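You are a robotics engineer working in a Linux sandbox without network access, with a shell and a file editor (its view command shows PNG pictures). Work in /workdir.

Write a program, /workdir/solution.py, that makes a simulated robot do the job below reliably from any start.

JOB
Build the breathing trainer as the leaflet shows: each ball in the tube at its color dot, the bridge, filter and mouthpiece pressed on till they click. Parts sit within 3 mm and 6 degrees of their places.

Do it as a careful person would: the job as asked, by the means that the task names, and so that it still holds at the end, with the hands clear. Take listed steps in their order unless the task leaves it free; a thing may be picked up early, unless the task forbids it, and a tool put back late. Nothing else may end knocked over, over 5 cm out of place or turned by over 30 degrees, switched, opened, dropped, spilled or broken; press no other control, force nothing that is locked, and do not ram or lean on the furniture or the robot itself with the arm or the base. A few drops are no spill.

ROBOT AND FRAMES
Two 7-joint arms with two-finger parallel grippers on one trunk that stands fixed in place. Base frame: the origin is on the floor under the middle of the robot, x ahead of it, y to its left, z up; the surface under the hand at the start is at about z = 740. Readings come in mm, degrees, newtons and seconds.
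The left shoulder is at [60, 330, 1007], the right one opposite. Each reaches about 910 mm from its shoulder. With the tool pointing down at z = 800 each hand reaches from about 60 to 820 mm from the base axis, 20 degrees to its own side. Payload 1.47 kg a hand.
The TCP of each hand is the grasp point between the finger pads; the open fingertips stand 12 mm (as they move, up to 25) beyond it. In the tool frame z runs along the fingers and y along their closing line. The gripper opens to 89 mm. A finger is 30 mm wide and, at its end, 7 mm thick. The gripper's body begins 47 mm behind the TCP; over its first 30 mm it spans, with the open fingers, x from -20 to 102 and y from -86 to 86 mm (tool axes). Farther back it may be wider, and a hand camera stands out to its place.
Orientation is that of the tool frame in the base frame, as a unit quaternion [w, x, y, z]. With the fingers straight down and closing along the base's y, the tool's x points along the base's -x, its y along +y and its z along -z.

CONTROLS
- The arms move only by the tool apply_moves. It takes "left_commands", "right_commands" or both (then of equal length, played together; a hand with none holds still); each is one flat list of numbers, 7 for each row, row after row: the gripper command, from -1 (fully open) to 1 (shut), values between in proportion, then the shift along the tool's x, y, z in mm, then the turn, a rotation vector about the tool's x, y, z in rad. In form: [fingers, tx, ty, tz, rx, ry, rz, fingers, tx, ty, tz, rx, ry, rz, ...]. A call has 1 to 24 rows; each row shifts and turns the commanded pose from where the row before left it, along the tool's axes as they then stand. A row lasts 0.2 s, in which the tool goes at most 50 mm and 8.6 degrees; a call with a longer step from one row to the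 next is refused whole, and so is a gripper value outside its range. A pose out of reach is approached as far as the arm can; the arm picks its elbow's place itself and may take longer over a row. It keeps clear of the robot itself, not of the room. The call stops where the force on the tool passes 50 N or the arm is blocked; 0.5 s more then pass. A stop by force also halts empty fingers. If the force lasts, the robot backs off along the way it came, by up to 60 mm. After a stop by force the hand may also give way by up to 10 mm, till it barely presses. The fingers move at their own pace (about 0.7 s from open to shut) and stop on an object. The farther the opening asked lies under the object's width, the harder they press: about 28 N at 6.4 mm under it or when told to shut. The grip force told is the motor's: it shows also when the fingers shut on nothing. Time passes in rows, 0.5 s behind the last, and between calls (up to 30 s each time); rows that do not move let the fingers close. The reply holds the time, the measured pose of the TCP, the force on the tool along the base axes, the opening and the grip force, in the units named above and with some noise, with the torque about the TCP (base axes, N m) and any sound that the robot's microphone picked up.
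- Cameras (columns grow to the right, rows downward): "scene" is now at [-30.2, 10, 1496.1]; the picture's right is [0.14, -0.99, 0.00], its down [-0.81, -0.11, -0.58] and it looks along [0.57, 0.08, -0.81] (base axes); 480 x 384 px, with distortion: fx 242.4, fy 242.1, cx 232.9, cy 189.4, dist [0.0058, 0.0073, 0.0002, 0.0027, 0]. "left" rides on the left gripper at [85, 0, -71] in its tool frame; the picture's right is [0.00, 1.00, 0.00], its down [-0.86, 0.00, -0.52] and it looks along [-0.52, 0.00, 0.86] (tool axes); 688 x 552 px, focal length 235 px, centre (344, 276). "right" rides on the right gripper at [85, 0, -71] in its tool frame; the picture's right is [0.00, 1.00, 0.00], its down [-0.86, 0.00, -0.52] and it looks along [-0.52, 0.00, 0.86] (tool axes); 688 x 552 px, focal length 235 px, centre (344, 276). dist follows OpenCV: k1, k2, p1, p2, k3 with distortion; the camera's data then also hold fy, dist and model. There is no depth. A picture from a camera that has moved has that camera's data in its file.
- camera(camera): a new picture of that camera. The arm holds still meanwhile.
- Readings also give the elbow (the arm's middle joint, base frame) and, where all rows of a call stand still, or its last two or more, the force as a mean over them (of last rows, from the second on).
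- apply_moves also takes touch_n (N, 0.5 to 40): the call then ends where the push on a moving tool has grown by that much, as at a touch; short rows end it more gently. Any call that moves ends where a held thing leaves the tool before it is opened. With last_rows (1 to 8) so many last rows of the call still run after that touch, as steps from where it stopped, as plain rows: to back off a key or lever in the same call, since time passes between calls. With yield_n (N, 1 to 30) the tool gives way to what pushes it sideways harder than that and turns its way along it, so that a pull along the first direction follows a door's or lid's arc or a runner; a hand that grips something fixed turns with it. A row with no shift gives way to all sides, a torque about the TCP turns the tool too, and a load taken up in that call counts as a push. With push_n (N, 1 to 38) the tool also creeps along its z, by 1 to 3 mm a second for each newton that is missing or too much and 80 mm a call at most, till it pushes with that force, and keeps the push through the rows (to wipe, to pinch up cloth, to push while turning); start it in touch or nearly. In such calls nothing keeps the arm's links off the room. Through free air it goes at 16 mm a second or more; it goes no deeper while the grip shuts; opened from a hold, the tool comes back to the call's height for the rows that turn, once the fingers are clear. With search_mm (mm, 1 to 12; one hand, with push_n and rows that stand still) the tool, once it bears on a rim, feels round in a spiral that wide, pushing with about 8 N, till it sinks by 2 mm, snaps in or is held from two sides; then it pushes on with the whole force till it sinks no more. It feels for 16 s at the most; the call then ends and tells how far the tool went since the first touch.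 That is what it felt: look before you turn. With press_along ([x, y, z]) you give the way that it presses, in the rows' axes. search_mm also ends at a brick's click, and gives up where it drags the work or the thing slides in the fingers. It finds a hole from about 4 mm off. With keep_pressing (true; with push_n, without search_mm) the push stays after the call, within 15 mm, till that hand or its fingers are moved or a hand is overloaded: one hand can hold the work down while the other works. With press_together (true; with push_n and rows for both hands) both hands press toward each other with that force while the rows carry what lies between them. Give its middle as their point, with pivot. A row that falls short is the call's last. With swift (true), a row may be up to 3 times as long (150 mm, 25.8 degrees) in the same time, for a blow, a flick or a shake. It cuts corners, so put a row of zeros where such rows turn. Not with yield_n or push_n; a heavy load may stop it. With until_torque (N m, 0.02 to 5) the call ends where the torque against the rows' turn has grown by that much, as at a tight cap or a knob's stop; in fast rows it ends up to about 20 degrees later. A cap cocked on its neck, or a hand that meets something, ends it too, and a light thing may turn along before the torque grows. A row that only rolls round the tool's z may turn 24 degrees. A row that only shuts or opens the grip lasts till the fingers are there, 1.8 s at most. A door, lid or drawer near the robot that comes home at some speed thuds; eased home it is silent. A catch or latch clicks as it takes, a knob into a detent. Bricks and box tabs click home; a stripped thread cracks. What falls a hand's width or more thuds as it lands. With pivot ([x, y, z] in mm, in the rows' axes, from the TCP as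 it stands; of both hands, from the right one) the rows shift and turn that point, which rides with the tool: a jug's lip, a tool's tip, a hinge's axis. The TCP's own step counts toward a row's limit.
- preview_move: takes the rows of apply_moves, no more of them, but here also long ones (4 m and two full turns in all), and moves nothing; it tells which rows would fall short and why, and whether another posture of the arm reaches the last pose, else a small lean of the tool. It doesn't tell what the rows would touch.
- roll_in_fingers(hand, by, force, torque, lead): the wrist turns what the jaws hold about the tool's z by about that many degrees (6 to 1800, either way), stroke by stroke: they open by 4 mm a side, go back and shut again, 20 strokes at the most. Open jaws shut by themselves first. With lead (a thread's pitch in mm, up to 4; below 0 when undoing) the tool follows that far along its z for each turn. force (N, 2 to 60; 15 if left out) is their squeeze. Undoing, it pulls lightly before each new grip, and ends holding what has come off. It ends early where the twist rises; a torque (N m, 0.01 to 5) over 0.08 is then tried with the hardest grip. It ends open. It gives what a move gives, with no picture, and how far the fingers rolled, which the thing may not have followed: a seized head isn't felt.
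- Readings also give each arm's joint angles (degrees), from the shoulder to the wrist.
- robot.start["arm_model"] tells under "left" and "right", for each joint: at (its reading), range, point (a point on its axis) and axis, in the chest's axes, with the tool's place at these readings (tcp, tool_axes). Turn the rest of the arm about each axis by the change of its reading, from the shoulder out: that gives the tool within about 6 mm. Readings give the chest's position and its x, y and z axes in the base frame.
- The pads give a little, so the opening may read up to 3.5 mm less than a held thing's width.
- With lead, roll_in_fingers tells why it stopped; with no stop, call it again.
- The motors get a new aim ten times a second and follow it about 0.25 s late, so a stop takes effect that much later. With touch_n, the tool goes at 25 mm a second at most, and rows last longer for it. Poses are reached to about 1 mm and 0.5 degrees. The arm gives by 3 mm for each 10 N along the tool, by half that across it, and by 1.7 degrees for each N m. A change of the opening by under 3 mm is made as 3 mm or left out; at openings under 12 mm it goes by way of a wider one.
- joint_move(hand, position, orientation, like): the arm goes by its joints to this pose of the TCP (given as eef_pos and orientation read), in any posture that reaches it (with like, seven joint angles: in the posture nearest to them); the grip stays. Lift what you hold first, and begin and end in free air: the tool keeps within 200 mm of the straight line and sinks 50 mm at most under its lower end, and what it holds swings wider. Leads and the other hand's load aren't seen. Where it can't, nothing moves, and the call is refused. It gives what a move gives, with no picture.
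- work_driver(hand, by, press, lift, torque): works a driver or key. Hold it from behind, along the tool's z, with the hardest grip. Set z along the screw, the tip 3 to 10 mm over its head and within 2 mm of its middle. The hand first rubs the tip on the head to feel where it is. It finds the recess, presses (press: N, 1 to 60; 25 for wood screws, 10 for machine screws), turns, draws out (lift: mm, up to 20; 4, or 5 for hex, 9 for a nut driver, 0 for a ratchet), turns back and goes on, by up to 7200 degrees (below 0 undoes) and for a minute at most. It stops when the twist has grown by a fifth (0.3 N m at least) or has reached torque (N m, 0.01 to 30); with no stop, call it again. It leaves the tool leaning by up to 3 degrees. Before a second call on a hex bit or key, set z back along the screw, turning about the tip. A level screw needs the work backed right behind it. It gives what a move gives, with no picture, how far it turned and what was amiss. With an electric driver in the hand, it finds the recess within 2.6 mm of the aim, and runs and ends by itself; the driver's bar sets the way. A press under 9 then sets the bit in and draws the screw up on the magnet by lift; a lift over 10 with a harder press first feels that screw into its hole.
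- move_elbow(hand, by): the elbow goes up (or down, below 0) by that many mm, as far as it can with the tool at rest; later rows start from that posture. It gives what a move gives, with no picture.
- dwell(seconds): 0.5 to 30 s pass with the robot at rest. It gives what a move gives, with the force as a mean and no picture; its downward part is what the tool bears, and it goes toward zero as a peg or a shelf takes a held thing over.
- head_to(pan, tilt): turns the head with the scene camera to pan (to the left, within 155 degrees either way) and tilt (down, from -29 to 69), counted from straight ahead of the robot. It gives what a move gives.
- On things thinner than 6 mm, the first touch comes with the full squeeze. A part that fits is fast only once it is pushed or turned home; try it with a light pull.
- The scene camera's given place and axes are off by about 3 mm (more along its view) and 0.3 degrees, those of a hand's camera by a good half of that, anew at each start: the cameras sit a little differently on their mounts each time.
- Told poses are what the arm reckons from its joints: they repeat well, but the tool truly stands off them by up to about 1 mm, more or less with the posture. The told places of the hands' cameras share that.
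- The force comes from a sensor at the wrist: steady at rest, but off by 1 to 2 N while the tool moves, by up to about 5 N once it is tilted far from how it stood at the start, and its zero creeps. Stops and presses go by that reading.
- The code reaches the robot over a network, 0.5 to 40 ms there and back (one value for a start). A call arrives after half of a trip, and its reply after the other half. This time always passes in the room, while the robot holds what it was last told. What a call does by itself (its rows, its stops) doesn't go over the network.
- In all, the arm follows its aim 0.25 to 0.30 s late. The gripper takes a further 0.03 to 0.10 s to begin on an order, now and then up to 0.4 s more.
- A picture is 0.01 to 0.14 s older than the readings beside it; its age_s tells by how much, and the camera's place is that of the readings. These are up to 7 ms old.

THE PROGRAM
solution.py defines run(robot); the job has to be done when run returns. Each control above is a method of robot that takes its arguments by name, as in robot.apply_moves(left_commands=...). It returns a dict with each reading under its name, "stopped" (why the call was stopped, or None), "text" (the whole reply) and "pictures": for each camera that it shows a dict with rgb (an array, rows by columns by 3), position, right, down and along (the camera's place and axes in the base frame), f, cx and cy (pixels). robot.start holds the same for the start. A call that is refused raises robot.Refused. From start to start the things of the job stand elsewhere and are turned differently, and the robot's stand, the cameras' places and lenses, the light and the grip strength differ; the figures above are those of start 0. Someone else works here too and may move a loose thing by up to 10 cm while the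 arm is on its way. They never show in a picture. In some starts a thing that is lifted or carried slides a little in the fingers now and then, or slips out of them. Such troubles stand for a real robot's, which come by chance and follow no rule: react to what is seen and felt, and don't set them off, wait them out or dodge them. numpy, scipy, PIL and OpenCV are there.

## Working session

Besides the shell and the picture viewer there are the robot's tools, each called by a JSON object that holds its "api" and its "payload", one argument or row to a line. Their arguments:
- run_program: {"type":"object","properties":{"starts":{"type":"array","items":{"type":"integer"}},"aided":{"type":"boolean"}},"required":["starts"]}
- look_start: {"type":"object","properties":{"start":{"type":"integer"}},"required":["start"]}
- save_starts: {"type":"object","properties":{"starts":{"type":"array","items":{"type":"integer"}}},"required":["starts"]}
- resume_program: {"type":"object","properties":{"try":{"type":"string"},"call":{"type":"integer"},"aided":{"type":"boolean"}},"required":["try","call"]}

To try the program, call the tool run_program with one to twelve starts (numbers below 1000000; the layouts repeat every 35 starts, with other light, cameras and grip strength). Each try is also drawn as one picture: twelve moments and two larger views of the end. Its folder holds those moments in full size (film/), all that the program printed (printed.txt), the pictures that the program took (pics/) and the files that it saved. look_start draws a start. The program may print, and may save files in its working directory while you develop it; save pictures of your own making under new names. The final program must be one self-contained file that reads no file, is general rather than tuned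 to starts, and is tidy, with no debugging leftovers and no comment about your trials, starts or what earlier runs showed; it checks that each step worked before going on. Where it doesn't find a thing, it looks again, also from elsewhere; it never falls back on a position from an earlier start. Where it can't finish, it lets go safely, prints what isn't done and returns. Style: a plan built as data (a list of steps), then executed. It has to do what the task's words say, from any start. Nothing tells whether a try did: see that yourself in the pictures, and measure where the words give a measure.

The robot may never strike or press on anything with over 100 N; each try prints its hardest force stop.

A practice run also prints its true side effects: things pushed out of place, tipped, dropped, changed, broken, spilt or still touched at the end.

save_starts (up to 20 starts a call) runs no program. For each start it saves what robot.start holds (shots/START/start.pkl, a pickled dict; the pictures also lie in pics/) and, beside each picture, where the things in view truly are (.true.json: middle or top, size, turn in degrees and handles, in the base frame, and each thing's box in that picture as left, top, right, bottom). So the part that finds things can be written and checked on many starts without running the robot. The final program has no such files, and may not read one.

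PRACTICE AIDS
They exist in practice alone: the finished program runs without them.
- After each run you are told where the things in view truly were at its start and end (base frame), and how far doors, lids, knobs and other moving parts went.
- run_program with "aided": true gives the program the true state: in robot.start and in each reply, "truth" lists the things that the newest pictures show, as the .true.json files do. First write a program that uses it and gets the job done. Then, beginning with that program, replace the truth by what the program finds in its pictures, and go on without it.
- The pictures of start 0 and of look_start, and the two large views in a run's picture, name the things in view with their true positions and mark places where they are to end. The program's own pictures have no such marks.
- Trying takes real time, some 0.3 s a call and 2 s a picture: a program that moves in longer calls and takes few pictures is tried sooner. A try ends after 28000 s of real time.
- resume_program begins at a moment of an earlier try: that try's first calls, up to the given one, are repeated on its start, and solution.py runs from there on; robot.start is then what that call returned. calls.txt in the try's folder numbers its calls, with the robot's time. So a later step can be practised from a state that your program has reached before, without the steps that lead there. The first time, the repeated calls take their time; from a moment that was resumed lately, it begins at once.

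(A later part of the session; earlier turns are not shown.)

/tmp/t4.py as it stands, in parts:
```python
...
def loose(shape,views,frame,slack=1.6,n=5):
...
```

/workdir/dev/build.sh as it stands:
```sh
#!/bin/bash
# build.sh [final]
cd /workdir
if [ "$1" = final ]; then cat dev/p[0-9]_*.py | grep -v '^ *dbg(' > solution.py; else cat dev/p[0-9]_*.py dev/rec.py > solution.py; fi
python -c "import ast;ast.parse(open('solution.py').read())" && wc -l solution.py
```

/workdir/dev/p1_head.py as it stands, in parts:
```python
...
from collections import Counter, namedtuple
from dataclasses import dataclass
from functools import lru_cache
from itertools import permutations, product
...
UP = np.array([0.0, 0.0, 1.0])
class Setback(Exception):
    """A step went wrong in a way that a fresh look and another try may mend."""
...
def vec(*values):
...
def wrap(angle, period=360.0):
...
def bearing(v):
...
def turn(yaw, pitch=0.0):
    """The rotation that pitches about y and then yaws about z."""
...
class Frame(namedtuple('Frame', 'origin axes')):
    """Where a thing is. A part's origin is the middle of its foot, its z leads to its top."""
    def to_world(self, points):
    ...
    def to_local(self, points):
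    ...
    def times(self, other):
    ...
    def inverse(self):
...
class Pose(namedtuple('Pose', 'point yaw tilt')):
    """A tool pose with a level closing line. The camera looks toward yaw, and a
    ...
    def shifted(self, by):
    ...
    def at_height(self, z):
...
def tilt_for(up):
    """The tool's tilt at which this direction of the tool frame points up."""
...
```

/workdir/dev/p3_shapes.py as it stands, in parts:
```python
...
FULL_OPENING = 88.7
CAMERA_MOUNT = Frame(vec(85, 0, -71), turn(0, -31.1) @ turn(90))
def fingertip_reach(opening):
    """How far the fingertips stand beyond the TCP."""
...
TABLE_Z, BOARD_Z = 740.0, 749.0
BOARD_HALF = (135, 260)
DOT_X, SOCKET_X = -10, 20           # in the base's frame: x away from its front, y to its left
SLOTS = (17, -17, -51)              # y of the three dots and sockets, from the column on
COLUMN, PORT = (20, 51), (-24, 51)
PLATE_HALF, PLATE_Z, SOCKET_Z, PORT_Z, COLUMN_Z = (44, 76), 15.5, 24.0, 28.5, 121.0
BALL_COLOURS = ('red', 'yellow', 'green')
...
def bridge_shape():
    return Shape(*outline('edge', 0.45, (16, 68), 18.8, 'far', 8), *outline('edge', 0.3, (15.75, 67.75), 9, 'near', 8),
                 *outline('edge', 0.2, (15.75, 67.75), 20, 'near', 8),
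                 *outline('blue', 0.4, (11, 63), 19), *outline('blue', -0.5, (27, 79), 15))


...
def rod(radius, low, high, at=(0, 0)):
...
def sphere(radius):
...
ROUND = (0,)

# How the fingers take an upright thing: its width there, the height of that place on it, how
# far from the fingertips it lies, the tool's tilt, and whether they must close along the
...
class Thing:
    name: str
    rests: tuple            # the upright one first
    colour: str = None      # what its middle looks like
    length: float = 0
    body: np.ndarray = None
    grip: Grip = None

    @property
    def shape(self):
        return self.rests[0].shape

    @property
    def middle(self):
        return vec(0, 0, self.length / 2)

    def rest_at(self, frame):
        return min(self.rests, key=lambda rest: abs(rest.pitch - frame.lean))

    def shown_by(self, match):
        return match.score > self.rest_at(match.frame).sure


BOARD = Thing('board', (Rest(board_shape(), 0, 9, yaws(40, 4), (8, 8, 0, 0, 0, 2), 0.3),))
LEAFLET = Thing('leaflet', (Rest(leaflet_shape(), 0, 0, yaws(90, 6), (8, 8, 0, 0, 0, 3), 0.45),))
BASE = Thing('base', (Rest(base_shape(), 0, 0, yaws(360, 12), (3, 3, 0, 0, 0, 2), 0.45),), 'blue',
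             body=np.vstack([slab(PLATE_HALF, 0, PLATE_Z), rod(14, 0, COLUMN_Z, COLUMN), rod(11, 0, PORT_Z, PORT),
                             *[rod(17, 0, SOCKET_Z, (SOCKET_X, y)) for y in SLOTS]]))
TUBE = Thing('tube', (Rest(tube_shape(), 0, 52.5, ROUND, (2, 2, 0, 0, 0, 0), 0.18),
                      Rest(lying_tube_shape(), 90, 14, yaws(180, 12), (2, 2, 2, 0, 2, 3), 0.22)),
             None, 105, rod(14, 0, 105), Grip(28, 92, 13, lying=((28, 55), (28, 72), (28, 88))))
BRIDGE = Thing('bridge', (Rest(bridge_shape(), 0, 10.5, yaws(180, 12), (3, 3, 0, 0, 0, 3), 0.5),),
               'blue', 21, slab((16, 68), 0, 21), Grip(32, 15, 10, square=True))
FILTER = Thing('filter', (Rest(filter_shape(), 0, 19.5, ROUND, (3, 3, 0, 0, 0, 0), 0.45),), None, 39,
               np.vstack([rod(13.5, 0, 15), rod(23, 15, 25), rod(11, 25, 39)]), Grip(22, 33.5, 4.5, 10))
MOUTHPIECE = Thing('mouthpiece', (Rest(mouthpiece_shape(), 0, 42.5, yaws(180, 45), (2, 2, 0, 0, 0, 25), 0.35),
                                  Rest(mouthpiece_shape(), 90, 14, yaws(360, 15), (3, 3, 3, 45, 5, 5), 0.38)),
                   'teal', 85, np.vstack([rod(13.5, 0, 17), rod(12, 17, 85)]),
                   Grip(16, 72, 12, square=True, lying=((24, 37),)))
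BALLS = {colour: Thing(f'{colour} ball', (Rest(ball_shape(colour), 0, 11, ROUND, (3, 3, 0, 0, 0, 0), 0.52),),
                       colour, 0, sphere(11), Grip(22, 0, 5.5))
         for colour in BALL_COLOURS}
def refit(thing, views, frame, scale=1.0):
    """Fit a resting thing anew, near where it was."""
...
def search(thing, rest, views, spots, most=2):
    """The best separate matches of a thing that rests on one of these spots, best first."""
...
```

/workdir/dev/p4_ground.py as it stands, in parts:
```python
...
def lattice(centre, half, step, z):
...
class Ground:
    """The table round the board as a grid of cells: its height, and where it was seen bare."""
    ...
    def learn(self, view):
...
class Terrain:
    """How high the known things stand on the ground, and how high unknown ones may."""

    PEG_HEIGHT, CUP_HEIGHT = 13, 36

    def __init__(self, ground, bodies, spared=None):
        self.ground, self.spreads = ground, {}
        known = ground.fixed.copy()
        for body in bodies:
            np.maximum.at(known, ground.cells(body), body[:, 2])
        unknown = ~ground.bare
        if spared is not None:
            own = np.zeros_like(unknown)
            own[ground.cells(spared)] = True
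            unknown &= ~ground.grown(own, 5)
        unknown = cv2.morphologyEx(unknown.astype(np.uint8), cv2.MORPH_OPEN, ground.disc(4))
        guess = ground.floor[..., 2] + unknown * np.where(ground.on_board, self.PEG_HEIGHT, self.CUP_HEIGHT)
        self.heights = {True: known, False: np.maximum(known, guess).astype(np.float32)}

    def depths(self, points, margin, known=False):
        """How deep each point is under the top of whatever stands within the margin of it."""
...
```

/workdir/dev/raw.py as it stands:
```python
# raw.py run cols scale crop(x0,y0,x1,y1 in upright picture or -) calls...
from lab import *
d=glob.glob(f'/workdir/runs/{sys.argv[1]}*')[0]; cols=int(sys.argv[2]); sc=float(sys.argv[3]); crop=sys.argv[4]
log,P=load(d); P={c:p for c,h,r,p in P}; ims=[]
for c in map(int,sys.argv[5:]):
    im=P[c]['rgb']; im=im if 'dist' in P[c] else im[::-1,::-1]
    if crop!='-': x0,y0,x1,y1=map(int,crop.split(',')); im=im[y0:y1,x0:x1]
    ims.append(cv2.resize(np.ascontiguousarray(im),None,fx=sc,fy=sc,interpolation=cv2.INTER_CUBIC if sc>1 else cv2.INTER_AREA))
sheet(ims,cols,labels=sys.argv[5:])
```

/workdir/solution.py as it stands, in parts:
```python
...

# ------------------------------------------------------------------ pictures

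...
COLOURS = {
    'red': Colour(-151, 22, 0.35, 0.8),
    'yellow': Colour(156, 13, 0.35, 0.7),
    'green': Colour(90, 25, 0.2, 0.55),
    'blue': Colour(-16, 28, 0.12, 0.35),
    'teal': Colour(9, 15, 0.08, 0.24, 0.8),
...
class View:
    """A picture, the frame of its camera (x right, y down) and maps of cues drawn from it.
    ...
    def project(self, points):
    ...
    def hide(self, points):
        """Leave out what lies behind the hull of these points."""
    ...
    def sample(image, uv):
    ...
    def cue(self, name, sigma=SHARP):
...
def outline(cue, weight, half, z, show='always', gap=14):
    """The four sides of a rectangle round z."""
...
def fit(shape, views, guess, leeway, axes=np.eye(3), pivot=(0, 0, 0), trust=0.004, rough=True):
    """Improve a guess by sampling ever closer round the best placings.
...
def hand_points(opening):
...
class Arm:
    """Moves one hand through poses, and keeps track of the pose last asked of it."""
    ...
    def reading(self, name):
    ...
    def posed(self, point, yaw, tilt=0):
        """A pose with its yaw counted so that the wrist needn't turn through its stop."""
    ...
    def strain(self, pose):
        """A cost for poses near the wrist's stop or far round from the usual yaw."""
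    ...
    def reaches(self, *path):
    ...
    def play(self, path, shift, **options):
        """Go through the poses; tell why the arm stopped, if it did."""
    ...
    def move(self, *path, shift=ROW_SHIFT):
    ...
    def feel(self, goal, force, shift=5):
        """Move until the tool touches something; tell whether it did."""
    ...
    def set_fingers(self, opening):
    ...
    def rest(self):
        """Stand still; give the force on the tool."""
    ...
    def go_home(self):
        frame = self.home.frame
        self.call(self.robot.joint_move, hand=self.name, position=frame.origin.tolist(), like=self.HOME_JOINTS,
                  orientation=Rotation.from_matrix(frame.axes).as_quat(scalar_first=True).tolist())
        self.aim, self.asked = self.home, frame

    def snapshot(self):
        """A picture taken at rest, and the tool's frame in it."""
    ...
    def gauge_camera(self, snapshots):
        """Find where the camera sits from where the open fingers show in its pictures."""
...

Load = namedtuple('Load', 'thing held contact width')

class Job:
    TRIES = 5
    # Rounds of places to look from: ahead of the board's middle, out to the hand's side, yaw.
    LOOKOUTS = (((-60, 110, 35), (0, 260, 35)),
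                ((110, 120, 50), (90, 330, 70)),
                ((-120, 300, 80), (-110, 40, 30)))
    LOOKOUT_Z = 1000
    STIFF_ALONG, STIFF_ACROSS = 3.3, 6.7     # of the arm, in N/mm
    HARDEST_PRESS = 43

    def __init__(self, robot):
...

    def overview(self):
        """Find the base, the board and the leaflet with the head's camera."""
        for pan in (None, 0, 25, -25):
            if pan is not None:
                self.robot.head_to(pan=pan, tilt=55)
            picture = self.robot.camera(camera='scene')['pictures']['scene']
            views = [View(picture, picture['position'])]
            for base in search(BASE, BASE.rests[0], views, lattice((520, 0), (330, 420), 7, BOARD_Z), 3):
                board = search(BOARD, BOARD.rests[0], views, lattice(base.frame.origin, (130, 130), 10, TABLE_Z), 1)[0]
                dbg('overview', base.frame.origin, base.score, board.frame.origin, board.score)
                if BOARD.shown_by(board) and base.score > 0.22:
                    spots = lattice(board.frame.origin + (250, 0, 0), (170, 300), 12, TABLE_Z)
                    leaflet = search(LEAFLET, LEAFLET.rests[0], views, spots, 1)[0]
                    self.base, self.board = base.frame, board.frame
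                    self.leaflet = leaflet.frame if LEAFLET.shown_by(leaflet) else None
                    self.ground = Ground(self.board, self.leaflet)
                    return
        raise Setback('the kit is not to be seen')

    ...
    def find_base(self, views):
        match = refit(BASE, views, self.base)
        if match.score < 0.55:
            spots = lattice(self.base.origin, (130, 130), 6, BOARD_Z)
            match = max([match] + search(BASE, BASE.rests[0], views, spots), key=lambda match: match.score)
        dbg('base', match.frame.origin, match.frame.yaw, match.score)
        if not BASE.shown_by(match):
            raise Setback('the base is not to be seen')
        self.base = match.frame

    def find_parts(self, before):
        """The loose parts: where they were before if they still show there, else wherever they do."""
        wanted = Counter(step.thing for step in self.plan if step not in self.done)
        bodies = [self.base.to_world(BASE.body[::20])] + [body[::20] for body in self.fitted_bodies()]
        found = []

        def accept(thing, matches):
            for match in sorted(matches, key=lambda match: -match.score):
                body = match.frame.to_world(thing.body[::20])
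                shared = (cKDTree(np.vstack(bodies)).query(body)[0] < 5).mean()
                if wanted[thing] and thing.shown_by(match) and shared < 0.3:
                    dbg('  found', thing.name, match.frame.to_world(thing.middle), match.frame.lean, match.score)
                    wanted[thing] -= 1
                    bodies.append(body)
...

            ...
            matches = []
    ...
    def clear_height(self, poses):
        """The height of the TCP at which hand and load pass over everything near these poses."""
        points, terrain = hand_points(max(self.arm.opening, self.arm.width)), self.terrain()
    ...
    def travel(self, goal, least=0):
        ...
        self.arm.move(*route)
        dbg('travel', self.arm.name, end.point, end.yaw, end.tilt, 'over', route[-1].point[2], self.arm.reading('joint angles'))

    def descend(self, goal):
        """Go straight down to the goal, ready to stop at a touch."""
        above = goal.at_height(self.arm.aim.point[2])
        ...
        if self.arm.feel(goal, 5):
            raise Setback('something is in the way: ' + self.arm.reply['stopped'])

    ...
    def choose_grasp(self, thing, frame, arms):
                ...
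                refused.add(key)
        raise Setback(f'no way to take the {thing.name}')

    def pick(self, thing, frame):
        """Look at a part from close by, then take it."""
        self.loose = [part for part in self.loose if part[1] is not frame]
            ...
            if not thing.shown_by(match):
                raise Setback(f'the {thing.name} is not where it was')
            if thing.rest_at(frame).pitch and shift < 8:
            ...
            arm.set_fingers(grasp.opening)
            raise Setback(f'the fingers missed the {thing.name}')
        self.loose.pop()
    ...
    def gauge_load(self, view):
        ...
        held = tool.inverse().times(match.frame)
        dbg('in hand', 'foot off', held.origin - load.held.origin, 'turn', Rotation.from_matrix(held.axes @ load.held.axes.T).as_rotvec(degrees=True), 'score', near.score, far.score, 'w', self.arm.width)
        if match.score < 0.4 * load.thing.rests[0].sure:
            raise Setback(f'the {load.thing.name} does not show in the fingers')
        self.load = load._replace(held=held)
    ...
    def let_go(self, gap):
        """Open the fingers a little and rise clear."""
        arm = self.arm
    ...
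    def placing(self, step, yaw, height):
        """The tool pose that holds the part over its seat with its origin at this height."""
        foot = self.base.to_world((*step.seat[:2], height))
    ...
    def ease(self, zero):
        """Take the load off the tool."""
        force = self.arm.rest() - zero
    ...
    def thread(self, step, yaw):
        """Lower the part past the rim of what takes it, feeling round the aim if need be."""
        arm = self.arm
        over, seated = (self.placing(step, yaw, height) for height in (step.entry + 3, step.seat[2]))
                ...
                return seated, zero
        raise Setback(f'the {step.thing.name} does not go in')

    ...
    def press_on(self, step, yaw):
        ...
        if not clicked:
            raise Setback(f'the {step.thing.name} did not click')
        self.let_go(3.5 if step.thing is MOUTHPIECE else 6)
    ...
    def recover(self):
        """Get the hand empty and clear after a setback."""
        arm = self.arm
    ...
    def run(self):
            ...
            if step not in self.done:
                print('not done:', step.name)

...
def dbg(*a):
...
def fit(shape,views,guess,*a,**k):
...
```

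```bash
cd /workdir
python - <<'E'
p='dev/p3_shapes.py';s=open(p).read()
a=s.index("# How the fingers take"); b=s.index("    @property\n    def shape")
s=s[:a]+'''# One way to take an upright thing: its width there, the height of that place on it, how far
# from the fingertips that lies, and the tool's tilt.
Grip = namedtuple('Grip', 'width height bite tilt', defaults=(0,))


@dataclass(frozen=True, eq=False)
class Thing:
    name: str
    rests: tuple            # the upright one first
    colour: str = None      # what its middle looks like
    length: float = 0
    body: np.ndarray = None
    grips: tuple = ()       # the best one first
    waists: tuple = ()      # where to take it when it lies: width, distance from its foot

    @property
    def square(self):
        """Whether its yaw matters; the fingers then close along its x."""
        return self.rests[0].yaws is not ROUND

'''+s[b:]
s=s.replace("Grip(28, 92, 13, lying=((28, 55), (28, 72), (28, 88))))","(Grip(28, 92, 13),), ((28, 55), (28, 72), (28, 88), (28, 25)))")
s=s.replace("Grip(32, 15, 10, square=True))","(Grip(32, 15, 10),))")
s=s.replace(", Grip(22, 33.5, 4.5, 10))",",\n               (Grip(46, 20, 11.5, 22), Grip(22, 33.5, 4.5, 10)))")
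s=s.replace("Grip(16, 72, 12, square=True, lying=((24, 37),)))","(Grip(16, 72, 12),), ((24, 37), (27, 9)))")
s=s.replace("Grip(22, 0, 5.5))","(Grip(22, 0, 8), Grip(22, 0, 5)))")
s=s.replace("*outline('edge', 0.3, (15.75, 67.75), 9, 'near', 8)","*outline('edge', 0.3, (15.75, 66.5), 9, 'near', 8)")
s=s.replace("*outline('edge', 0.2, (15.75, 67.75), 20, 'near', 8)","*outline('edge', 0.2, (15.75, 67), 20, 'near', 8)")
open(p,'w').write(s)

p='dev/p4_ground.py';s=open(p).read()
s=s.replace('''    PEG_HEIGHT, CUP_HEIGHT = 13, 36

    def __init__(self, ground, bodies, spared=None):''','''    PEG_HEIGHT, CUP_HEIGHT = 13, 36

    def __init__(self, ground, bodies, tallest_unseen, spared=None):''')
s=s.replace('''        guess = ground.floor[..., 2] + unknown * np.where(ground.on_board, self.PEG_HEIGHT, self.CUP_HEIGHT)
''','''        clutter = np.where(ground.on_board, self.PEG_HEIGHT, self.CUP_HEIGHT).clip(tallest_unseen, None)
        guess = ground.floor[..., 2] + unknown * clutter
''')
open(p,'w').write(s)
E
cat > dev/p6_plan.py <<'E'


# ------------------------------------------------------------------ grasps

# A hold names a place on a thing, the tool's yaw and tilt, and the place's spot on the pads.
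Hold = namedtuple('Hold', 'cost frame width height yaw tilt shift bite')
# held: the thing's frame in the tool's; contact: where the pads touch it, in the tool's frame.
Grasp = namedtuple('Grasp', 'cost pose opening width held contact')


def upright_holds(thing, frame):
    headings = (frame.yaw + 90, frame.yaw - 90) if thing.square else range(0, 360, 15)
    for (rank, grip), yaw in product(enumerate(thing.grips), headings):
        for shift in (0,) if grip.tilt else (0, 4, -4, 8, -8):
            yield Hold(14 * rank + 0.7 * abs(shift), frame, grip.width, grip.height, yaw, grip.tilt, shift, grip.bite)


def lying_holds(thing, frame):
    """The hand slants toward one end, so that a quarter turn of it can stand the thing up."""
    for toward, (width, along), slant, side, depth in product(
            (1, -1), thing.waists, (55, 45, 35, 25, 12, 0), (1, -1), (11, 8.5)):
        end = frame.times(Frame(thing.length * UP, turn(0, 180))) if thing is TUBE and toward < 0 else frame
        sine, cosine = math.sin(math.radians(slant)), math.cos(math.radians(slant))
        shift = max(0, 15 - depth / (2 * sine)) if slant else 0
        yield Hold(abs(slant - 38) / 10 + 11 - depth, end, width, along, bearing(-side * toward * frame.axes[:, 2]),
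                   side * slant, side * shift, (depth - (15 - shift) * sine) / cosine)


def carrying(held, point, place, yaw, upright=True):
    """The tool pose with this yaw that brings a point of a held thing, upright or level, to a place."""
    axis = held.axes[:, 2]
    pose = Pose(np.zeros(3), yaw, tilt_for(axis if upright else np.cross((0, np.sign(axis[0]), 0), axis)))
    return pose.shifted(place - pose.frame.to_world(held.to_world(point)))


def can_stand(held, width):
    """Whether the hand keeps off the floor when it stands the held thing upright."""
    origin = np.zeros(3)
    return carrying(held, origin, origin, 0).frame.to_world(hand_points(width))[:, 2].min() > 12


def grasps(arm, thing, frame, terrain):
    """The grasps that keep the hand off all known things, best first."""
    lying, found = thing.rest_at(frame).pitch > 0, []
    for hold in (lying_holds if lying else upright_holds)(thing, frame):
        contact = vec(hold.shift, 0, fingertip_reach(hold.width) - hold.bite)
        point = hold.frame.to_world(hold.height * UP) - turn(hold.yaw, 180 - hold.tilt) @ contact
        pose = arm.posed(point, hold.yaw, hold.tilt)
        held = pose.frame.inverse().times(hold.frame)
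        cost = hold.cost + arm.strain(pose) + (30 if lying and not can_stand(held, hold.width) else 0)
        for gap, toll in ((8, 0), (4, 2.5)):
            points = np.vstack([hand_points(hold.width + 2 * gap), hand_points(hold.width)])
            risk = terrain.risk(pose.frame.to_world(points))
            found.append(Grasp(cost + toll + risk, pose, hold.width + 2 * gap, hold.width, held, contact))
    return sorted((grasp for grasp in found if grasp.cost < 100), key=lambda grasp: grasp.cost)


# ------------------------------------------------------------------ the plan

# seat: where the part's origin belongs, in the base's frame; entry: its height where it first
# meets what takes it; stances: tool yaws to choose from, each with the offset from the entry at
# which the hand's camera sees both the part and its seat; action: the method of Job that brings
# it home; host: the step whose part takes it, if the base does not.
Step = namedtuple('Step', 'name thing seat entry stances action host', defaults=(None,))


def make_plan(dot_colours):
    """The leaflet's steps, in its order."""
    slots = list(zip(SLOTS, dot_colours))
    tubes = [Step(f'tube at the {colour} dot', TUBE, (SOCKET_X, y, PLATE_Z), SOCKET_Z,
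                  [(90, (35, 0, 14))], 'set_in') for y, colour in slots]
    balls = [Step(f'{colour} ball in its tube', BALLS[colour], (SOCKET_X, y, PLATE_Z + 11), 132,
                  [(yaw, (-35, 0, 14)) for yaw in (0, 30, -30)], 'drop_in') for y, colour in slots]
    bridge = Step('bridge on the tubes', BRIDGE, (SOCKET_X, 0, 113.5), COLUMN_Z,
                  [(90, (0, 70, 14)), (-90, (0, -70, 14))], 'press_on')
    air_filter = Step('filter on the port', FILTER, (*PORT, 16), PORT_Z,
                      [(yaw, (-5, 0, 45)) for yaw in (0, 15, -15)], 'press_on')
    mouthpiece = Step('mouthpiece on the filter', MOUTHPIECE, (*PORT, 41.5), 55,
                      [(90, (-35, 0, 14)), (-90, (-35, 0, 14))], 'press_on', air_filter)
    return [*tubes, *balls, bridge, air_filter, mouthpiece]
E
cat > dev/p7_job.py <<'E'


# ------------------------------------------------------------------ knowing the table

class Scene:
    """What is known of the things on the table."""

    def __init__(self, base, board, leaflet):
        self.base, self.board, self.leaflet = base, board, leaflet
        self.ground = Ground(board, leaflet)
        self.plan, self.done = make_plan(BALL_COLOURS), []
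        self.loose, self.views = [], []      # (thing, frame) of the parts about; the views that showed them

    @classmethod
    def glimpse(cls, views):
        """The scene as far as the head's camera makes it out; None if the kit does not show."""
        for base in search(BASE, BASE.rests[0], views, lattice((520, 0), (330, 420), 7, BOARD_Z), 3):
            board = search(BOARD, BOARD.rests[0], views, lattice(base.frame.origin, (130, 130), 10, TABLE_Z), 1)[0]
            dbg('overview', base.frame.origin, base.score, board.frame.origin, board.score)
            if BOARD.shown_by(board) and base.score > 0.22:
                spots = lattice(board.frame.origin + (250, 0, 0), (170, 300), 12, TABLE_Z)
                leaflet = search(LEAFLET, LEAFLET.rests[0], views, spots, 1)[0]
                dbg('leaflet', leaflet.frame.origin, leaflet.frame.yaw, leaflet.score)
                return cls(base.frame, board.frame, leaflet.frame if LEAFLET.shown_by(leaflet) else None)
        return None

    def study(self, views):
        """Find everything anew in views from above."""
        self.views = views
        self.board = refit(BOARD, views, self.board, 0.4).frame
        self.ground = Ground(self.board, self.leaflet)
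        for view in views:
            self.ground.learn(view)
        self.find_base(views)
        self.find_parts()
        dbg('survey', [(t.name, np.round(f.to_world(t.middle)).tolist(), round(f.lean)) for t, f in self.loose])

    def find_base(self, views):
        match = refit(BASE, views, self.base)
        if match.score < 0.55:
            for other in search(BASE, BASE.rests[0], views, lattice(self.base.origin, (130, 130), 6, BOARD_Z)):
                match = other if other.score > match.score + 0.05 else match
        dbg('base', match.frame.origin, match.frame.yaw, match.score)
        if not BASE.shown_by(match):
            raise Setback('the base is not to be seen')
        self.base = match.frame

    def find_seat(self, step, view):
        """Measure where the step's part has to go."""
        if step.host:
            seat = self.seat(step.host)
            match = refit(step.host.thing, [view], seat)
            dbg('host', match.frame.origin - seat.origin, match.score)
            if not step.host.thing.shown_by(match):
                raise Setback(f'the {step.host.thing.name} is not where it was')
            self.base = Frame(self.base.origin + match.frame.origin - seat.origin, self.base.axes)
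            return
        view.hide(self.base.to_world(rod(14, SOCKET_Z, COLUMN_Z, COLUMN)))
        for body in self.fitted_bodies(step for step in self.done if step.thing is BRIDGE):
            view.hide(body)
        self.find_base([view])

    def find_parts(self):
        """The loose parts: where they were before if they still show there, else wherever they do."""
        before, self.loose = self.loose, []
        for thing, frame in before:
            match = refit(thing, self.views, frame)
            if match.score > 1.25 * thing.rest_at(frame).sure:
                self.accept(thing, match)
        for thing, count in sorted(self.missing().items(), key=lambda item: item[0] is TUBE):
            matches = [match for rest in thing.rests for match in search(
                thing, rest, self.views, self.ground.spots(3 if len(rest.yaws) > 4 else 2), 5 if thing is TUBE else 2)]
            for match in sorted(matches, key=lambda match: -match.score / thing.rest_at(match.frame).sure):
                self.accept(thing, match)

    def accept(self, thing, match):
        """Note a part, unless it shows too poorly or another thing takes up its place."""
        if self.missing()[thing] and thing.shown_by(match):
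            others = cKDTree(np.vstack([body[::20] for body in self.bodies()]))
            if (others.query(match.frame.to_world(thing.body[::20]))[0] < 5).mean() < 0.3:
                dbg('  found', thing.name, match.frame.to_world(thing.middle), match.frame.lean, match.score)
                self.loose.append((thing, match.frame))

    def missing(self):
        needed = Counter(step.thing for step in self.plan if step not in self.done)
        return needed - Counter(thing for thing, _ in self.loose)

    def forget(self, frame):
        self.loose = [part for part in self.loose if part[1] is not frame]

    def dot_colours(self):
        dots = self.base.to_world([(DOT_X, y, PLATE_Z) for y in SLOTS])
        fits = {colour: sum(view.sample(view.cue(colour), view.project(dots))
                            * view.sample(view.clear, view.project(dots)) for view in self.views)
                for colour in BALL_COLOURS}
        return max(permutations(BALL_COLOURS), key=lambda order: sum(fits[c][i] for i, c in enumerate(order)))

    def seat(self, step):
        return self.base.times(Frame(vec(*step.seat), np.eye(3)))

    def shows_seated(self, step, view):
        thing, seat = step.thing, self.seat(step)
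        if step.action == 'drop_in':
            chroma = np.median(view.sample(view.cue('chroma'), view.project(seat.to_world(sphere(5)))), axis=0)
            dbg('seated', step.name, bearing(chroma), np.linalg.norm(chroma))
            return abs(wrap(bearing(chroma) - COLOURS[thing.colour].hue)) < 65 and np.linalg.norm(chroma) > 0.15
        match = fit(thing.shape, [view], seat, (1, 1, 0, 0, 0, 3 * thing.square), pivot=thing.middle)
        dbg('seated', step.name, match.frame.origin - seat.origin, wrap(match.frame.yaw - seat.yaw), match.score)
        return match.score > 0.75 * thing.rests[0].sure and np.linalg.norm(match.frame.origin - seat.origin) < 6

    def fitted_bodies(self, steps):
        return [self.seat(step).to_world(step.thing.body) for step in steps]

    def bodies(self):
        return [self.base.to_world(BASE.body), *self.fitted_bodies(self.done),
                *(frame.to_world(thing.body) for thing, frame in self.loose)]

    def terrain(self, taken, spared=None):
        """The heights of things, but for the one that is being taken."""
        unseen = self.missing() - Counter([taken])
        return Terrain(self.ground, self.bodies(), max([0] + [thing.length for thing in unseen]), spared)


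# ------------------------------------------------------------------ doing it

Load = namedtuple('Load', 'thing held contact width')


class Job:
    TRIES = 6
    # Rounds of places to look from: ahead of the board's middle, out to the hand's side, yaw.
    LOOKOUTS = (((-60, 110, 35), (0, 260, 35)),
                ((110, 120, 50), (90, 330, 70)),
                ((-120, 300, 80), (-110, 40, 30)))
    LOOKOUT_Z = 1000
    STIFFNESS = (6.0, 6.0, 2.0)     # of an arm that points down, in N/mm
    HARDEST_PRESS = 44

    def __init__(self, robot):
        self.robot = robot
        self.arms = [Arm(robot, 'left'), Arm(robot, 'right')]
        self.arm = self.arms[0]
        self.scene = self.load = None

    # ---- looking

    def overview(self):
        """Get the arms out of the way and find the kit with the head's camera."""
        for arm in self.arms:
            arm.go_home()
        for pan in (None, 0, 25, -25):
            if pan is not None:
                self.robot.head_to(pan=pan, tilt=55)
            picture = self.robot.camera(camera='scene')['pictures']['scene']
            scene = Scene.glimpse([View(picture, picture['position'])])
            if scene:
                return scene
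        raise Setback('the kit is not to be seen')

    def look_round(self, lookouts):
        views = []
        for arm in sorted(self.arms, key=lambda arm: arm is not self.arm):
            self.use(arm)
            arm.set_fingers(FULL_OPENING)
            snapshots = []
            for ahead, aside, yaw in lookouts:
                point = vec(*self.scene.board.origin[:2] + (ahead, arm.side * aside), self.LOOKOUT_Z)
                pose = arm.posed(point, arm.side * yaw)
                if arm.reaches(pose):
                    self.travel(pose, self.LOOKOUT_Z)
                    snapshots.append(arm.snapshot())
            if snapshots and arm.lens is None:
                arm.gauge_camera(snapshots)
                dbg('lens', arm.name, arm.lens - CAMERA_MOUNT.origin)
            views += [arm.view(snapshot) for snapshot in snapshots]
        return views

    def survey(self):
        """Look over the table, from more and more places, until all the parts show."""
        views = []
        for lookouts in self.LOOKOUTS:
            views += self.look_round(lookouts)
            self.scene.study(views)
            if not self.scene.missing():
                break

    def look(self):
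        view = self.arm.look()
        self.scene.ground.learn(view)
        return view

    def look_from_front(self):
        self.travel(self.arm.posed(self.scene.base.to_world((-30, 0, 235)), self.scene.base.yaw))
        return self.look()

    # ---- getting about

    def terrain(self):
        return self.scene.terrain(self.load and self.load.thing)

    def moving_points(self):
        """Hand and load in the tool's frame."""
        points = hand_points(max(self.arm.opening, self.arm.width))
        return np.vstack([points, self.load.held.to_world(self.load.thing.body[::9])]) if self.load else points

    def clear_height(self, poses):
        """The height of the TCP at which hand and load pass over everything near these poses."""
        points, terrain = self.moving_points(), self.terrain()
        return 18 + max(terrain.depths(pose.at_height(0).frame.to_world(points), 14).max() for pose in poses)

    def route(self, goal, least=0):
        """Up, across, and down to the goal or to as near above it as is clear all round."""
        start = self.arm.aim
        count = 2 + int(np.linalg.norm(goal.point - start.point) / 14
                        + math.hypot(goal.yaw - start.yaw, goal.tilt - start.tilt) / 7)
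        height = max(least, self.clear_height([start.toward(goal, share) for share in np.linspace(0, 1, count)]))
        end = goal.at_height(max(goal.point[2], self.clear_height([goal])))
        rise = [start.at_height(height)] if height > start.point[2] + 1 else []
        across = [goal.at_height(height)] if height > end.point[2] + 1 else []
        return rise + across + [end]

    def travel(self, goal, least=0):
        self.arm.move(*self.route(goal, least))
        dbg('travel', self.arm.name, self.arm.aim.point, goal.yaw, goal.tilt, self.arm.reading('joint angles'))

    def descend(self, goal):
        """Go straight down to the goal, ready to stop at a touch."""
        above = goal.at_height(self.arm.aim.point[2])
        if np.linalg.norm(above.point - self.arm.aim.point) + abs(above.yaw - self.arm.aim.yaw) > 1:
            self.arm.move(above)
        if self.arm.feel(goal, 5):
            raise Setback('something is in the way: ' + self.arm.reply['stopped'])

    def park(self):
        if self.arm.aim is not self.arm.home:
            self.travel(self.arm.home, 960)
            self.arm.go_home()

    def use(self, arm):
        if arm is not self.arm:
            self.park()
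            self.arm = arm

    # ---- taking hold and letting go

    def choose_grasp(self, thing, frame, arms):
        """The best grasp that one of these arms can reach, and that arm."""
        scene = self.scene
        scene.forget(frame)
        terrain = scene.terrain(thing, frame.to_world(thing.body))
        scene.loose.append((thing, frame))
        nearest = min(arms, key=lambda arm: arm.side * (scene.base.origin[1] - frame.origin[1]))
        options = [(grasp.cost + 8 * (arm is not nearest), arm, grasp)
                   for arm in arms for grasp in grasps(arm, thing, frame, terrain)]
        refused = set()
        for cost, arm, grasp in sorted(options, key=lambda option: option[0]):
            key = arm, round(grasp.pose.yaw), grasp.pose.tilt
            if key not in refused and len(refused) < 24:
                if arm.reaches(grasp.pose.shifted(120 * UP), grasp.pose):
                    dbg('grasp', thing.name, arm.name, 'cost', cost, grasp.pose.point, grasp.pose.yaw, grasp.pose.tilt, grasp.opening, grasp.contact, 'refused', len(refused))
                    return arm, grasp
                refused.add(key)
        raise Setback(f'no way to take the {thing.name}')

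    def pick(self, thing, frame):
        """Look at a part from close by, then take it."""
        arm, grasp = self.choose_grasp(thing, frame, self.arms)
        self.use(arm)
        for _ in range(3):
            arm.opening = 70
            self.travel(grasp.pose.shifted(45 * UP))
            view = self.look()
            match = refit(thing, [view], frame, 1.5)
            shift = np.linalg.norm(match.frame.to_world(thing.middle) - frame.to_world(thing.middle))
            dbg('hover', thing.name, match.frame.to_world(thing.middle), match.frame.yaw, match.frame.lean, 'shift', shift, 'score', match.score)
            if not thing.shown_by(match):
                raise Setback(f'the {thing.name} is not where it was')
            self.scene.forget(frame)
            frame = match.frame
            grasp = self.choose_grasp(thing, frame, [arm])[1]
            if shift < 8 and abs(grasp.pose.yaw - arm.aim.yaw) < 50:
                break
        arm.opening = grasp.opening
        self.travel(grasp.pose.at_height(arm.aim.point[2]))
        self.descend(grasp.pose)
        arm.set_fingers(0)
        dbg('closed', arm.width, arm.tool.origin - grasp.pose.point, arm.reading('force'))
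        if not -4 < arm.width - grasp.width < 3.5:
            arm.set_fingers(grasp.opening)
            raise Setback(f'the fingers missed the {thing.name}')
        self.scene.forget(frame)
        self.load = Load(thing, grasp.held, grasp.contact, arm.width)
        arm.move(arm.aim.shifted(18 * UP), shift=9)

    def check_grip(self):
        if self.arm.width < 8:
            raise Setback(f'the {self.load.thing.name} has slipped out')

    def gauge_load(self, view):
        """Measure how the part sits in the fingers now: nearly as before, or slid down."""
        self.check_grip()
        load, tool = self.load, self.arm.asked
        spin, pitch = 4 * (load.thing is MOUTHPIECE), 1.2 * bool(load.thing.length)
        near, slid = (fit(load.thing.shape, [view], tool.times(load.held), (across, 0.3, down, 0.3 * pitch, swing, spin),
                          turn(tool.yaw), load.held.to_local(load.contact))
                      for across, down, swing in ((1.5, 0.2, pitch), (0.6, 6, 3 * pitch)))
        match = slid if slid.score > near.score + 0.07 else near
        dbg('in hand', load.thing.name, 'foot off', (match.frame.origin - tool.times(load.held).origin) @ turn(tool.yaw), 'turn', Rotation.from_matrix(match.frame.axes @ tool.times(load.held).axes.T).as_rotvec(degrees=True) @ turn(tool.yaw), 'score', near.score, slid.score, 'w', self.arm.width)
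        if match.score < 0.4 * load.thing.rests[0].sure:
            raise Setback(f'the {load.thing.name} does not show in the fingers')
        self.load = load._replace(held=tool.inverse().times(match.frame))
        view.hide(match.frame.to_world(load.thing.body))

    def ease(self, zero):
        """Take the load off the tool."""
        force = self.arm.rest() - zero
        if force[2] > 3:
            self.arm.play([self.arm.aim.shifted(force / self.STIFFNESS)], 5)

    def let_go(self, gap):
        """Open the fingers a little and rise clear."""
        self.arm.set_fingers(min(self.load.width + 2 * gap, FULL_OPENING))
        self.load = None
        self.arm.move(self.arm.aim.shifted(30 * UP), shift=10)

    def choose_spot(self, upright):
        """A free spot for the middle of the held part, and the tool's pose there."""
        arm, thing, held, terrain = self.arm, self.load.thing, self.load.held, self.terrain()
        spots = lattice(self.scene.board.origin, np.subtract(BOARD_HALF, 35), 20, BOARD_Z).reshape(-1, 3)
        options = []
        for spot, yaw in product(spots[terrain.depths(spots, 30) < 1], range(0, 360, 30)):
            middle = spot + thing.rests[not upright].height * UP
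            pose = arm.posed(*carrying(held, thing.middle, middle, yaw, upright))
            wrist = np.linalg.norm(pose.frame.to_world((0, 0, -250)) - arm.shoulder)
            cost = arm.strain(pose) + abs(wrist - 430) / 50 + np.linalg.norm(pose.point - arm.aim.point) / 150
            options.append((cost + 4 * (terrain.depths(spot, 60) > 1), middle, pose))
        points = np.vstack([hand_points(self.load.width + 28), held.to_world(thing.body[::9])])
        options = [(cost + terrain.risk(pose.shifted(3 * UP).frame.to_world(points)), middle, pose)
                   for cost, middle, pose in sorted(options, key=lambda option: option[0])[:400]]
        for cost, middle, pose in sorted(options, key=lambda option: option[0])[:120:3]:
            then = grasps(arm, thing, pose.frame.times(held), terrain)[:1] if not upright else []
            if cost < 100 and (upright or then and then[0].cost < 25 and arm.reaches(then[0].pose)):
                if arm.reaches(*self.route(pose), pose):
                    dbg('spot', upright, middle, pose.yaw, pose.tilt, cost)
                    return middle, pose
        raise Setback(f'no room to put the {thing.name} down')

    def put_down(self):
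        """Put the held part on a free spot of the board, upright if the grasp allows; give its frame."""
        arm, thing = self.arm, self.load.thing
        upright = not thing.waists or can_stand(self.load.held, self.load.width)
        middle, pose = self.choose_spot(upright)
        self.travel(pose.shifted(20 * UP))
        if upright and thing.waists:
            self.gauge_load(self.look())
            pose = carrying(self.load.held, thing.middle, middle, pose.yaw)
            arm.move(pose.at_height(arm.aim.point[2]))
        self.descend(pose.shifted(15 * UP))
        zero = arm.rest()
        touched = arm.feel(pose.shifted(-10 * UP), 3, shift=2)
        dbg('down', touched, arm.tool.origin - pose.point, arm.reading('force') - zero)
        self.check_grip()
        self.ease(zero)
        frame = pose.frame.times(self.load.held)
        frame = Frame(middle - thing.middle, turn(frame.yaw)) if upright else frame
        self.scene.loose.append((thing, frame))
        self.let_go(14)
        return frame

    # ---- bringing a part home

    def placing(self, step, yaw, height):
        """The tool pose that holds the part over its seat with its origin at this height."""
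        base, held = self.scene.base, self.load.held
        foot = base.to_world((*step.seat[:2], height))
        pose = self.arm.posed(*carrying(held, (0, 0, 0), foot, base.yaw + yaw))
        askew = wrap(pose.frame.times(held).yaw - base.yaw, 180) if step.thing.square else 0
        return carrying(held, (0, 0, 0), foot, pose.yaw - askew)

    def line_up(self, step):
        """Carry the part to just over its seat, measuring both on the way; give the tool's yaw."""
        arm, scene = self.arm, self.scene
        yaw, (*aside, above) = min(step.stances, key=lambda stance: (
            arm.strain(self.placing(step, stance[0], step.entry)) + abs(stance[0]) / 10))
        height = max(step.entry + above, COLUMN_Z + 14)
        for _ in range(4):
            before, held = scene.seat(step), self.load.held
            lookout = self.placing(step, yaw, height).shifted(scene.base.axes @ (*aside, 0))
            if np.linalg.norm((lookout.point - arm.aim.point)[:2]) > 8:
                self.travel(lookout)
            self.descend(lookout)
            view = self.look()
            self.gauge_load(view)
            scene.find_seat(step, view)
            if max(np.linalg.norm(scene.seat(step).origin - before.origin),
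                   np.linalg.norm(self.load.held.origin - held.origin)) < 7:
                if height == step.entry + above:
                    arm.move(self.placing(step, yaw, height), shift=12)
                    return yaw
                height = step.entry + above
        raise Setback('things keep shifting')

    def thread(self, step, yaw):
        """Lower the part past the rim of what takes it, feeling round the aim if need be.
        Give the tool's pose with the part seated, and the force's reading in free air."""
        arm = self.arm
        over, seated = (self.placing(step, yaw, height) for height in (step.entry + 3, step.seat[2]))
        self.descend(over)
        zero = arm.rest()
        nudges = [vec(0, 0, 0)] + [turn(angle) @ (radius, 0, 0) for radius, count in ((1.3, 6), (2.6, 10))
                                   for angle in np.arange(count) * 360 / count + yaw]
        for nudge in nudges:
            if nudge.any():
                arm.play([arm.aim.at_height(over.point[2]), over.shifted(nudge)], 5)
            touched = arm.feel(seated.shifted(nudge - 3 * UP), 3.5, shift=2)
            short = arm.tool.origin[2] - seated.point[2]
            dbg('thread', nudge, touched, 'short', short, 'off', (arm.tool.origin - seated.point)[:2], 'F', arm.reading('force') - zero, arm.sounds)
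            self.check_grip()
            if short < (step.entry - step.seat[2]) * 0.5:
                return seated, zero
        raise Setback(f'the {step.thing.name} does not go in')

    def press(self, zero, lowest):
        """Push down harder and harder, giving way sideways, till something clicks; tell whether it did."""
        arm = self.arm
        force = arm.reading('force') - zero
        while 'snap' not in arm.sounds and force[2] < self.HARDEST_PRESS and arm.tool.origin[2] > lowest:
            goal = arm.aim.shifted(vec(*(force / self.STIFFNESS)[:2], -1.5 if force[2] > 34 else -2.5))
            if arm.play([goal] * 3, 5):
                break
            force = arm.reading('force') - zero
            dbg('press', arm.tool.origin[2] - lowest, force, arm.sounds)
        self.ease(zero)
        return 'snap' in arm.sounds

    def set_in(self, step, yaw):
        self.ease(self.thread(step, yaw)[1])
        self.let_go(6)

    def drop_in(self, step, yaw):
        self.descend(self.placing(step, yaw, step.entry))
        self.arm.rest()
        self.check_grip()
        self.let_go(5)

    def press_on(self, step, yaw):
        """Press the part on while holding it; if it slides in the fingers, with their tips."""
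        arm = self.arm
        arm.sounds = ''
        seated, zero = self.thread(step, yaw)
        clicked = self.press(zero, seated.point[2] - 5)
        top = arm.tool.times(self.load.held).to_world(step.thing.length * UP)
        self.let_go(3.5 if step.thing is MOUTHPIECE else 5)
        if not clicked:
            top[2] = self.scene.seat(step).origin[2] + step.thing.length
            touch = seated._replace(point=top - seated.frame.axes @ (0, 0, fingertip_reach(0)))
            arm.move(arm.aim.at_height(max(arm.aim.point[2], touch.point[2] + 20)))
            arm.set_fingers(0)
            self.descend(touch.shifted(14 * UP))
            zero = arm.rest()
            arm.feel(touch.shifted(-4 * UP), 4, shift=2)
            clicked = self.press(zero, touch.point[2] - 5)
            arm.move(arm.aim.shifted(30 * UP), shift=10)
        if not clicked:
            raise Setback(f'the {step.thing.name} did not click')

    def confirm(self, step):
        """See that the part sits where it belongs: from above, else from the front."""
        arm, scene = self.arm, self.scene
        scene.done.append(step)
        arm.move(arm.aim.at_height(max(self.clear_height([arm.aim]), arm.aim.point[2]) + 15))
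        arm.set_fingers(FULL_OPENING)
        if not (scene.shows_seated(step, self.look()) or scene.shows_seated(step, self.look_from_front())):
            scene.done.remove(step)
            raise Setback(f'the {step.thing.name} is not in its place')

    def carry_out(self, step):
        thing, scene = step.thing, self.scene
        parts = [frame for other, frame in scene.loose if other is thing]
        if not parts:
            raise Setback(f'the {thing.name} is not to be seen')
        frame = min(parts, key=lambda frame: 5 * frame.lean + np.linalg.norm(frame.origin - scene.base.origin))
        for _ in range(3):
            self.pick(thing, frame)
            if not thing.rest_at(frame).pitch:
                getattr(self, step.action)(step, self.line_up(step))
                return self.confirm(step)
            frame = self.put_down()
        raise Setback(f'the {thing.name} will not stand')

    # ---- going through the plan

    def recover(self):
        """Get the hand empty and clear after a setback."""
        arm = self.arm
        arm.play([arm.aim.shifted(25 * UP)], 10)
        for _ in range(2):
            if self.load and arm.width < 8:
                self.load = None
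            if self.load:
                with suppress(Setback):
                    self.put_down()
        if self.load:
            arm.feel(arm.aim.at_height(TABLE_Z), 4)
            self.let_go(8)

    def persist(self, name, action):
        """Try something, looking over the table anew after each setback; tell whether it worked."""
        for attempt in range(self.TRIES):
            try:
                if attempt and self.scene:
                    self.survey()
                action()
                return True
            except (Setback, self.robot.Refused) as setback:
                print(f'{name}: {setback}')
                dbg('SETBACK', setback)
            with suppress(Setback, self.robot.Refused):
                self.recover()
        return False

    def prepare(self):
        self.scene = None
        self.scene = self.overview()
        self.survey()
        self.scene.plan = make_plan(self.scene.dot_colours())

    def run(self):
        if not self.persist('finding the kit', self.prepare):
            print('not done: all of it')
            return
        scene = self.scene
        for step in scene.plan:
            if not self.persist(step.name, partial(self.carry_out, step)):
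                break
        undone = [step for step in scene.plan if step not in scene.done]
        with suppress(Setback, self.robot.Refused):
            view = self.look_from_front()
            for step in scene.done:
                if not scene.shows_seated(step, view):
                    print('in doubt:', step.name)
        with suppress(Setback, self.robot.Refused):
            self.park()
        for step in undone:
            print('not done:', step.name)


def run(robot):
    Job(robot).run()
E
sed -i 's/^from functools import lru_cache/from functools import lru_cache, partial/; s/^from dataclasses import dataclass/from contextlib import suppress\nfrom dataclasses import dataclass/' dev/p1_head.py
dev/build.sh; python -m pyflakes solution.py 2>&1 | head
```

```text
1539 solution.py
python3.13: No module named pyflakes
```

```bash
cd /workdir && cat > dev/build.sh <<'E'
#!/bin/bash
# build.sh [final | N]   (N: dev build that takes the first N steps as done, for resume_program)
cd /workdir
if [ "$1" = final ]; then cat dev/p[0-9]_*.py | grep -v '^ *dbg(' > solution.py; else cat dev/p[0-9]_*.py dev/rec.py > solution.py
 if [ -n "$1" ]; then cat >> solution.py <<P
_init=Scene.__init__
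def _i(s,*a):
    _init(s,*a); s.done=s.plan[:$1]
Scene.__init__=_i
P
 fi
fi
python -c "import ast;ast.parse(open('solution.py').read())" && wc -l solution.py
E
dev/build.sh 8
```

```text
1543 solution.py
```

{"api": "resume_program", "payload": {
  "try": "runs/011_start72",
  "call": 268
}}

```text
start 72: the program ran to its end; ended at 465 s after 134 calls; force stops 0; side effects: none; picture: runs/012_start72/film.png
truly, at the start (base frame, mm): air tube middle [534.0, 66.0, 801.0], turned -135.0 degrees; float ball middle [337.0, -203.0, 760.0], turned 123.0 degrees; air tube middle [470.0, 190.0, 801.0], turned -90.0 degrees; float ball middle [326.0, 166.0, 760.0], turned -104.0 degrees; air tube middle [430.0, 83.0, 801.0], turned 88.0 degrees; float ball middle [291.0, -112.0, 751.0], turned 63.0 degrees; top bridge middle [351.0, 36.0, 759.0], turned -100.0 degrees; air filter middle [410.0, -160.0, 768.0], turned -166.0 degrees; hose mouthpiece middle [533.0, -205.0, 762.0], turned 110.0 degrees; trainer base middle [458.0, -30.0, 809.0], turned -90.0 degrees; trainer kit board middle [440.0, -30.0, 750.0], turned -90.0 degrees; breathing trainer leaflet middle [778.0, 75.0, 873.0], turned -97.0 degrees
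truly, at the end (base frame, mm): air tube middle [480.0, -49.0, 817.0], turned -107.0 degrees; float ball middle [480.0, -15.0, 776.0], turned 150.0 degrees; air tube middle [479.0, -83.0, 818.0], turned -76.0 degrees; float ball middle [479.0, -49.0, 776.0], turned -139.0 degrees; air tube middle [481.0, -15.0, 818.0], turned 114.0 degrees; float ball middle [479.0, -84.0, 776.0], turned 63.0 degrees; top bridge middle [480.0, -32.0, 873.0], turned -90.0 degrees; air filter middle [437.0, 20.0, 785.0], turned -107.0 degrees; hose mouthpiece middle [664.0, -146.0, 752.0], turned -140.0 degrees; day cup middle [510.0, -424.0, 755.0], turned -90.0 degrees; day cup middle [510.0, -497.0, 755.0], turned -90.0 degrees; day cup middle [580.0, -403.0, 755.0], turned -90.0 degrees; day cup middle [580.0, -475.0, 755.0], turned -90.0 degrees; day cup middle [510.0, -570.0, 755.0], turned -90.0 degrees; day cup middle [580.0, -547.0, 755.0], turned -90.0 degrees; timer battery middle [660.0, -417.0, 769.0], turned -90.0 degrees
tube at the red dot: the tube is not to be seen
tube at the red dot: the tube is not to be seen
tube at the red dot: the tube is not to be seen
tube at the red dot: the tube is not to be seen
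tube at the red dot: the tube is not to be seen
tube at the red dot: the tube is not to be seen
in doubt: tube at the red dot
in doubt: tube at the yellow dot
in doubt: tube at the green dot
not done: mouthpiece on the filter
```

```bash
cd /workdir && cut -c1-170 runs/012_start72/dbg.txt | grep -e seated -e overview -e leaflet -e wall; python - <<'E'
p='/workdir/dev/build.sh';s=open(p).read()
s=s.replace("Scene.__init__=_i\n","Scene.__init__=_i\n_co=Job.carry_out\nJob.carry_out=lambda s,step: step in s.scene.done or _co(s,step)\n")
open(p,'w').write(s)
E
dev/build.sh 8; c=$(grep seated runs/012_start72/dbg.txt | head -1 | tr -d '[' | cut -d']' -f1); dev/py dev/raw.py 012 1 1.8 120,100,570,460 $c
```

```text
[3] overview [486.21 -61.46 749.  ] 0.25 [436.3  -29.64 749.  ] 0.59
[3] leaflet [681.45  87.3  740.  ] -8.09 0.88
[132] seated tube at the red dot [ 0.26 -1.21  0.  ] 0.0 0.12
[132] seated tube at the yellow dot [ 0.32 -1.66  0.  ] 0.0 0.12
[132] seated tube at the green dot [ 0.05 -1.58  0.  ] 0.0 0.13
[132] seated red ball in its tube -112.05 0.53
[132] seated yellow ball in its tube 169.05 0.43
[132] seated green ball in its tube 45.3 0.63
[132] seated bridge on the tubes [ 0.75 -2.36  0.  ] 1.15 0.73
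[132] seated filter on the port [ 0.15 -2.36  0.  ] 0.0 0.73
[134] wall 127.71 cpu 30.6
1545 solution.py
```

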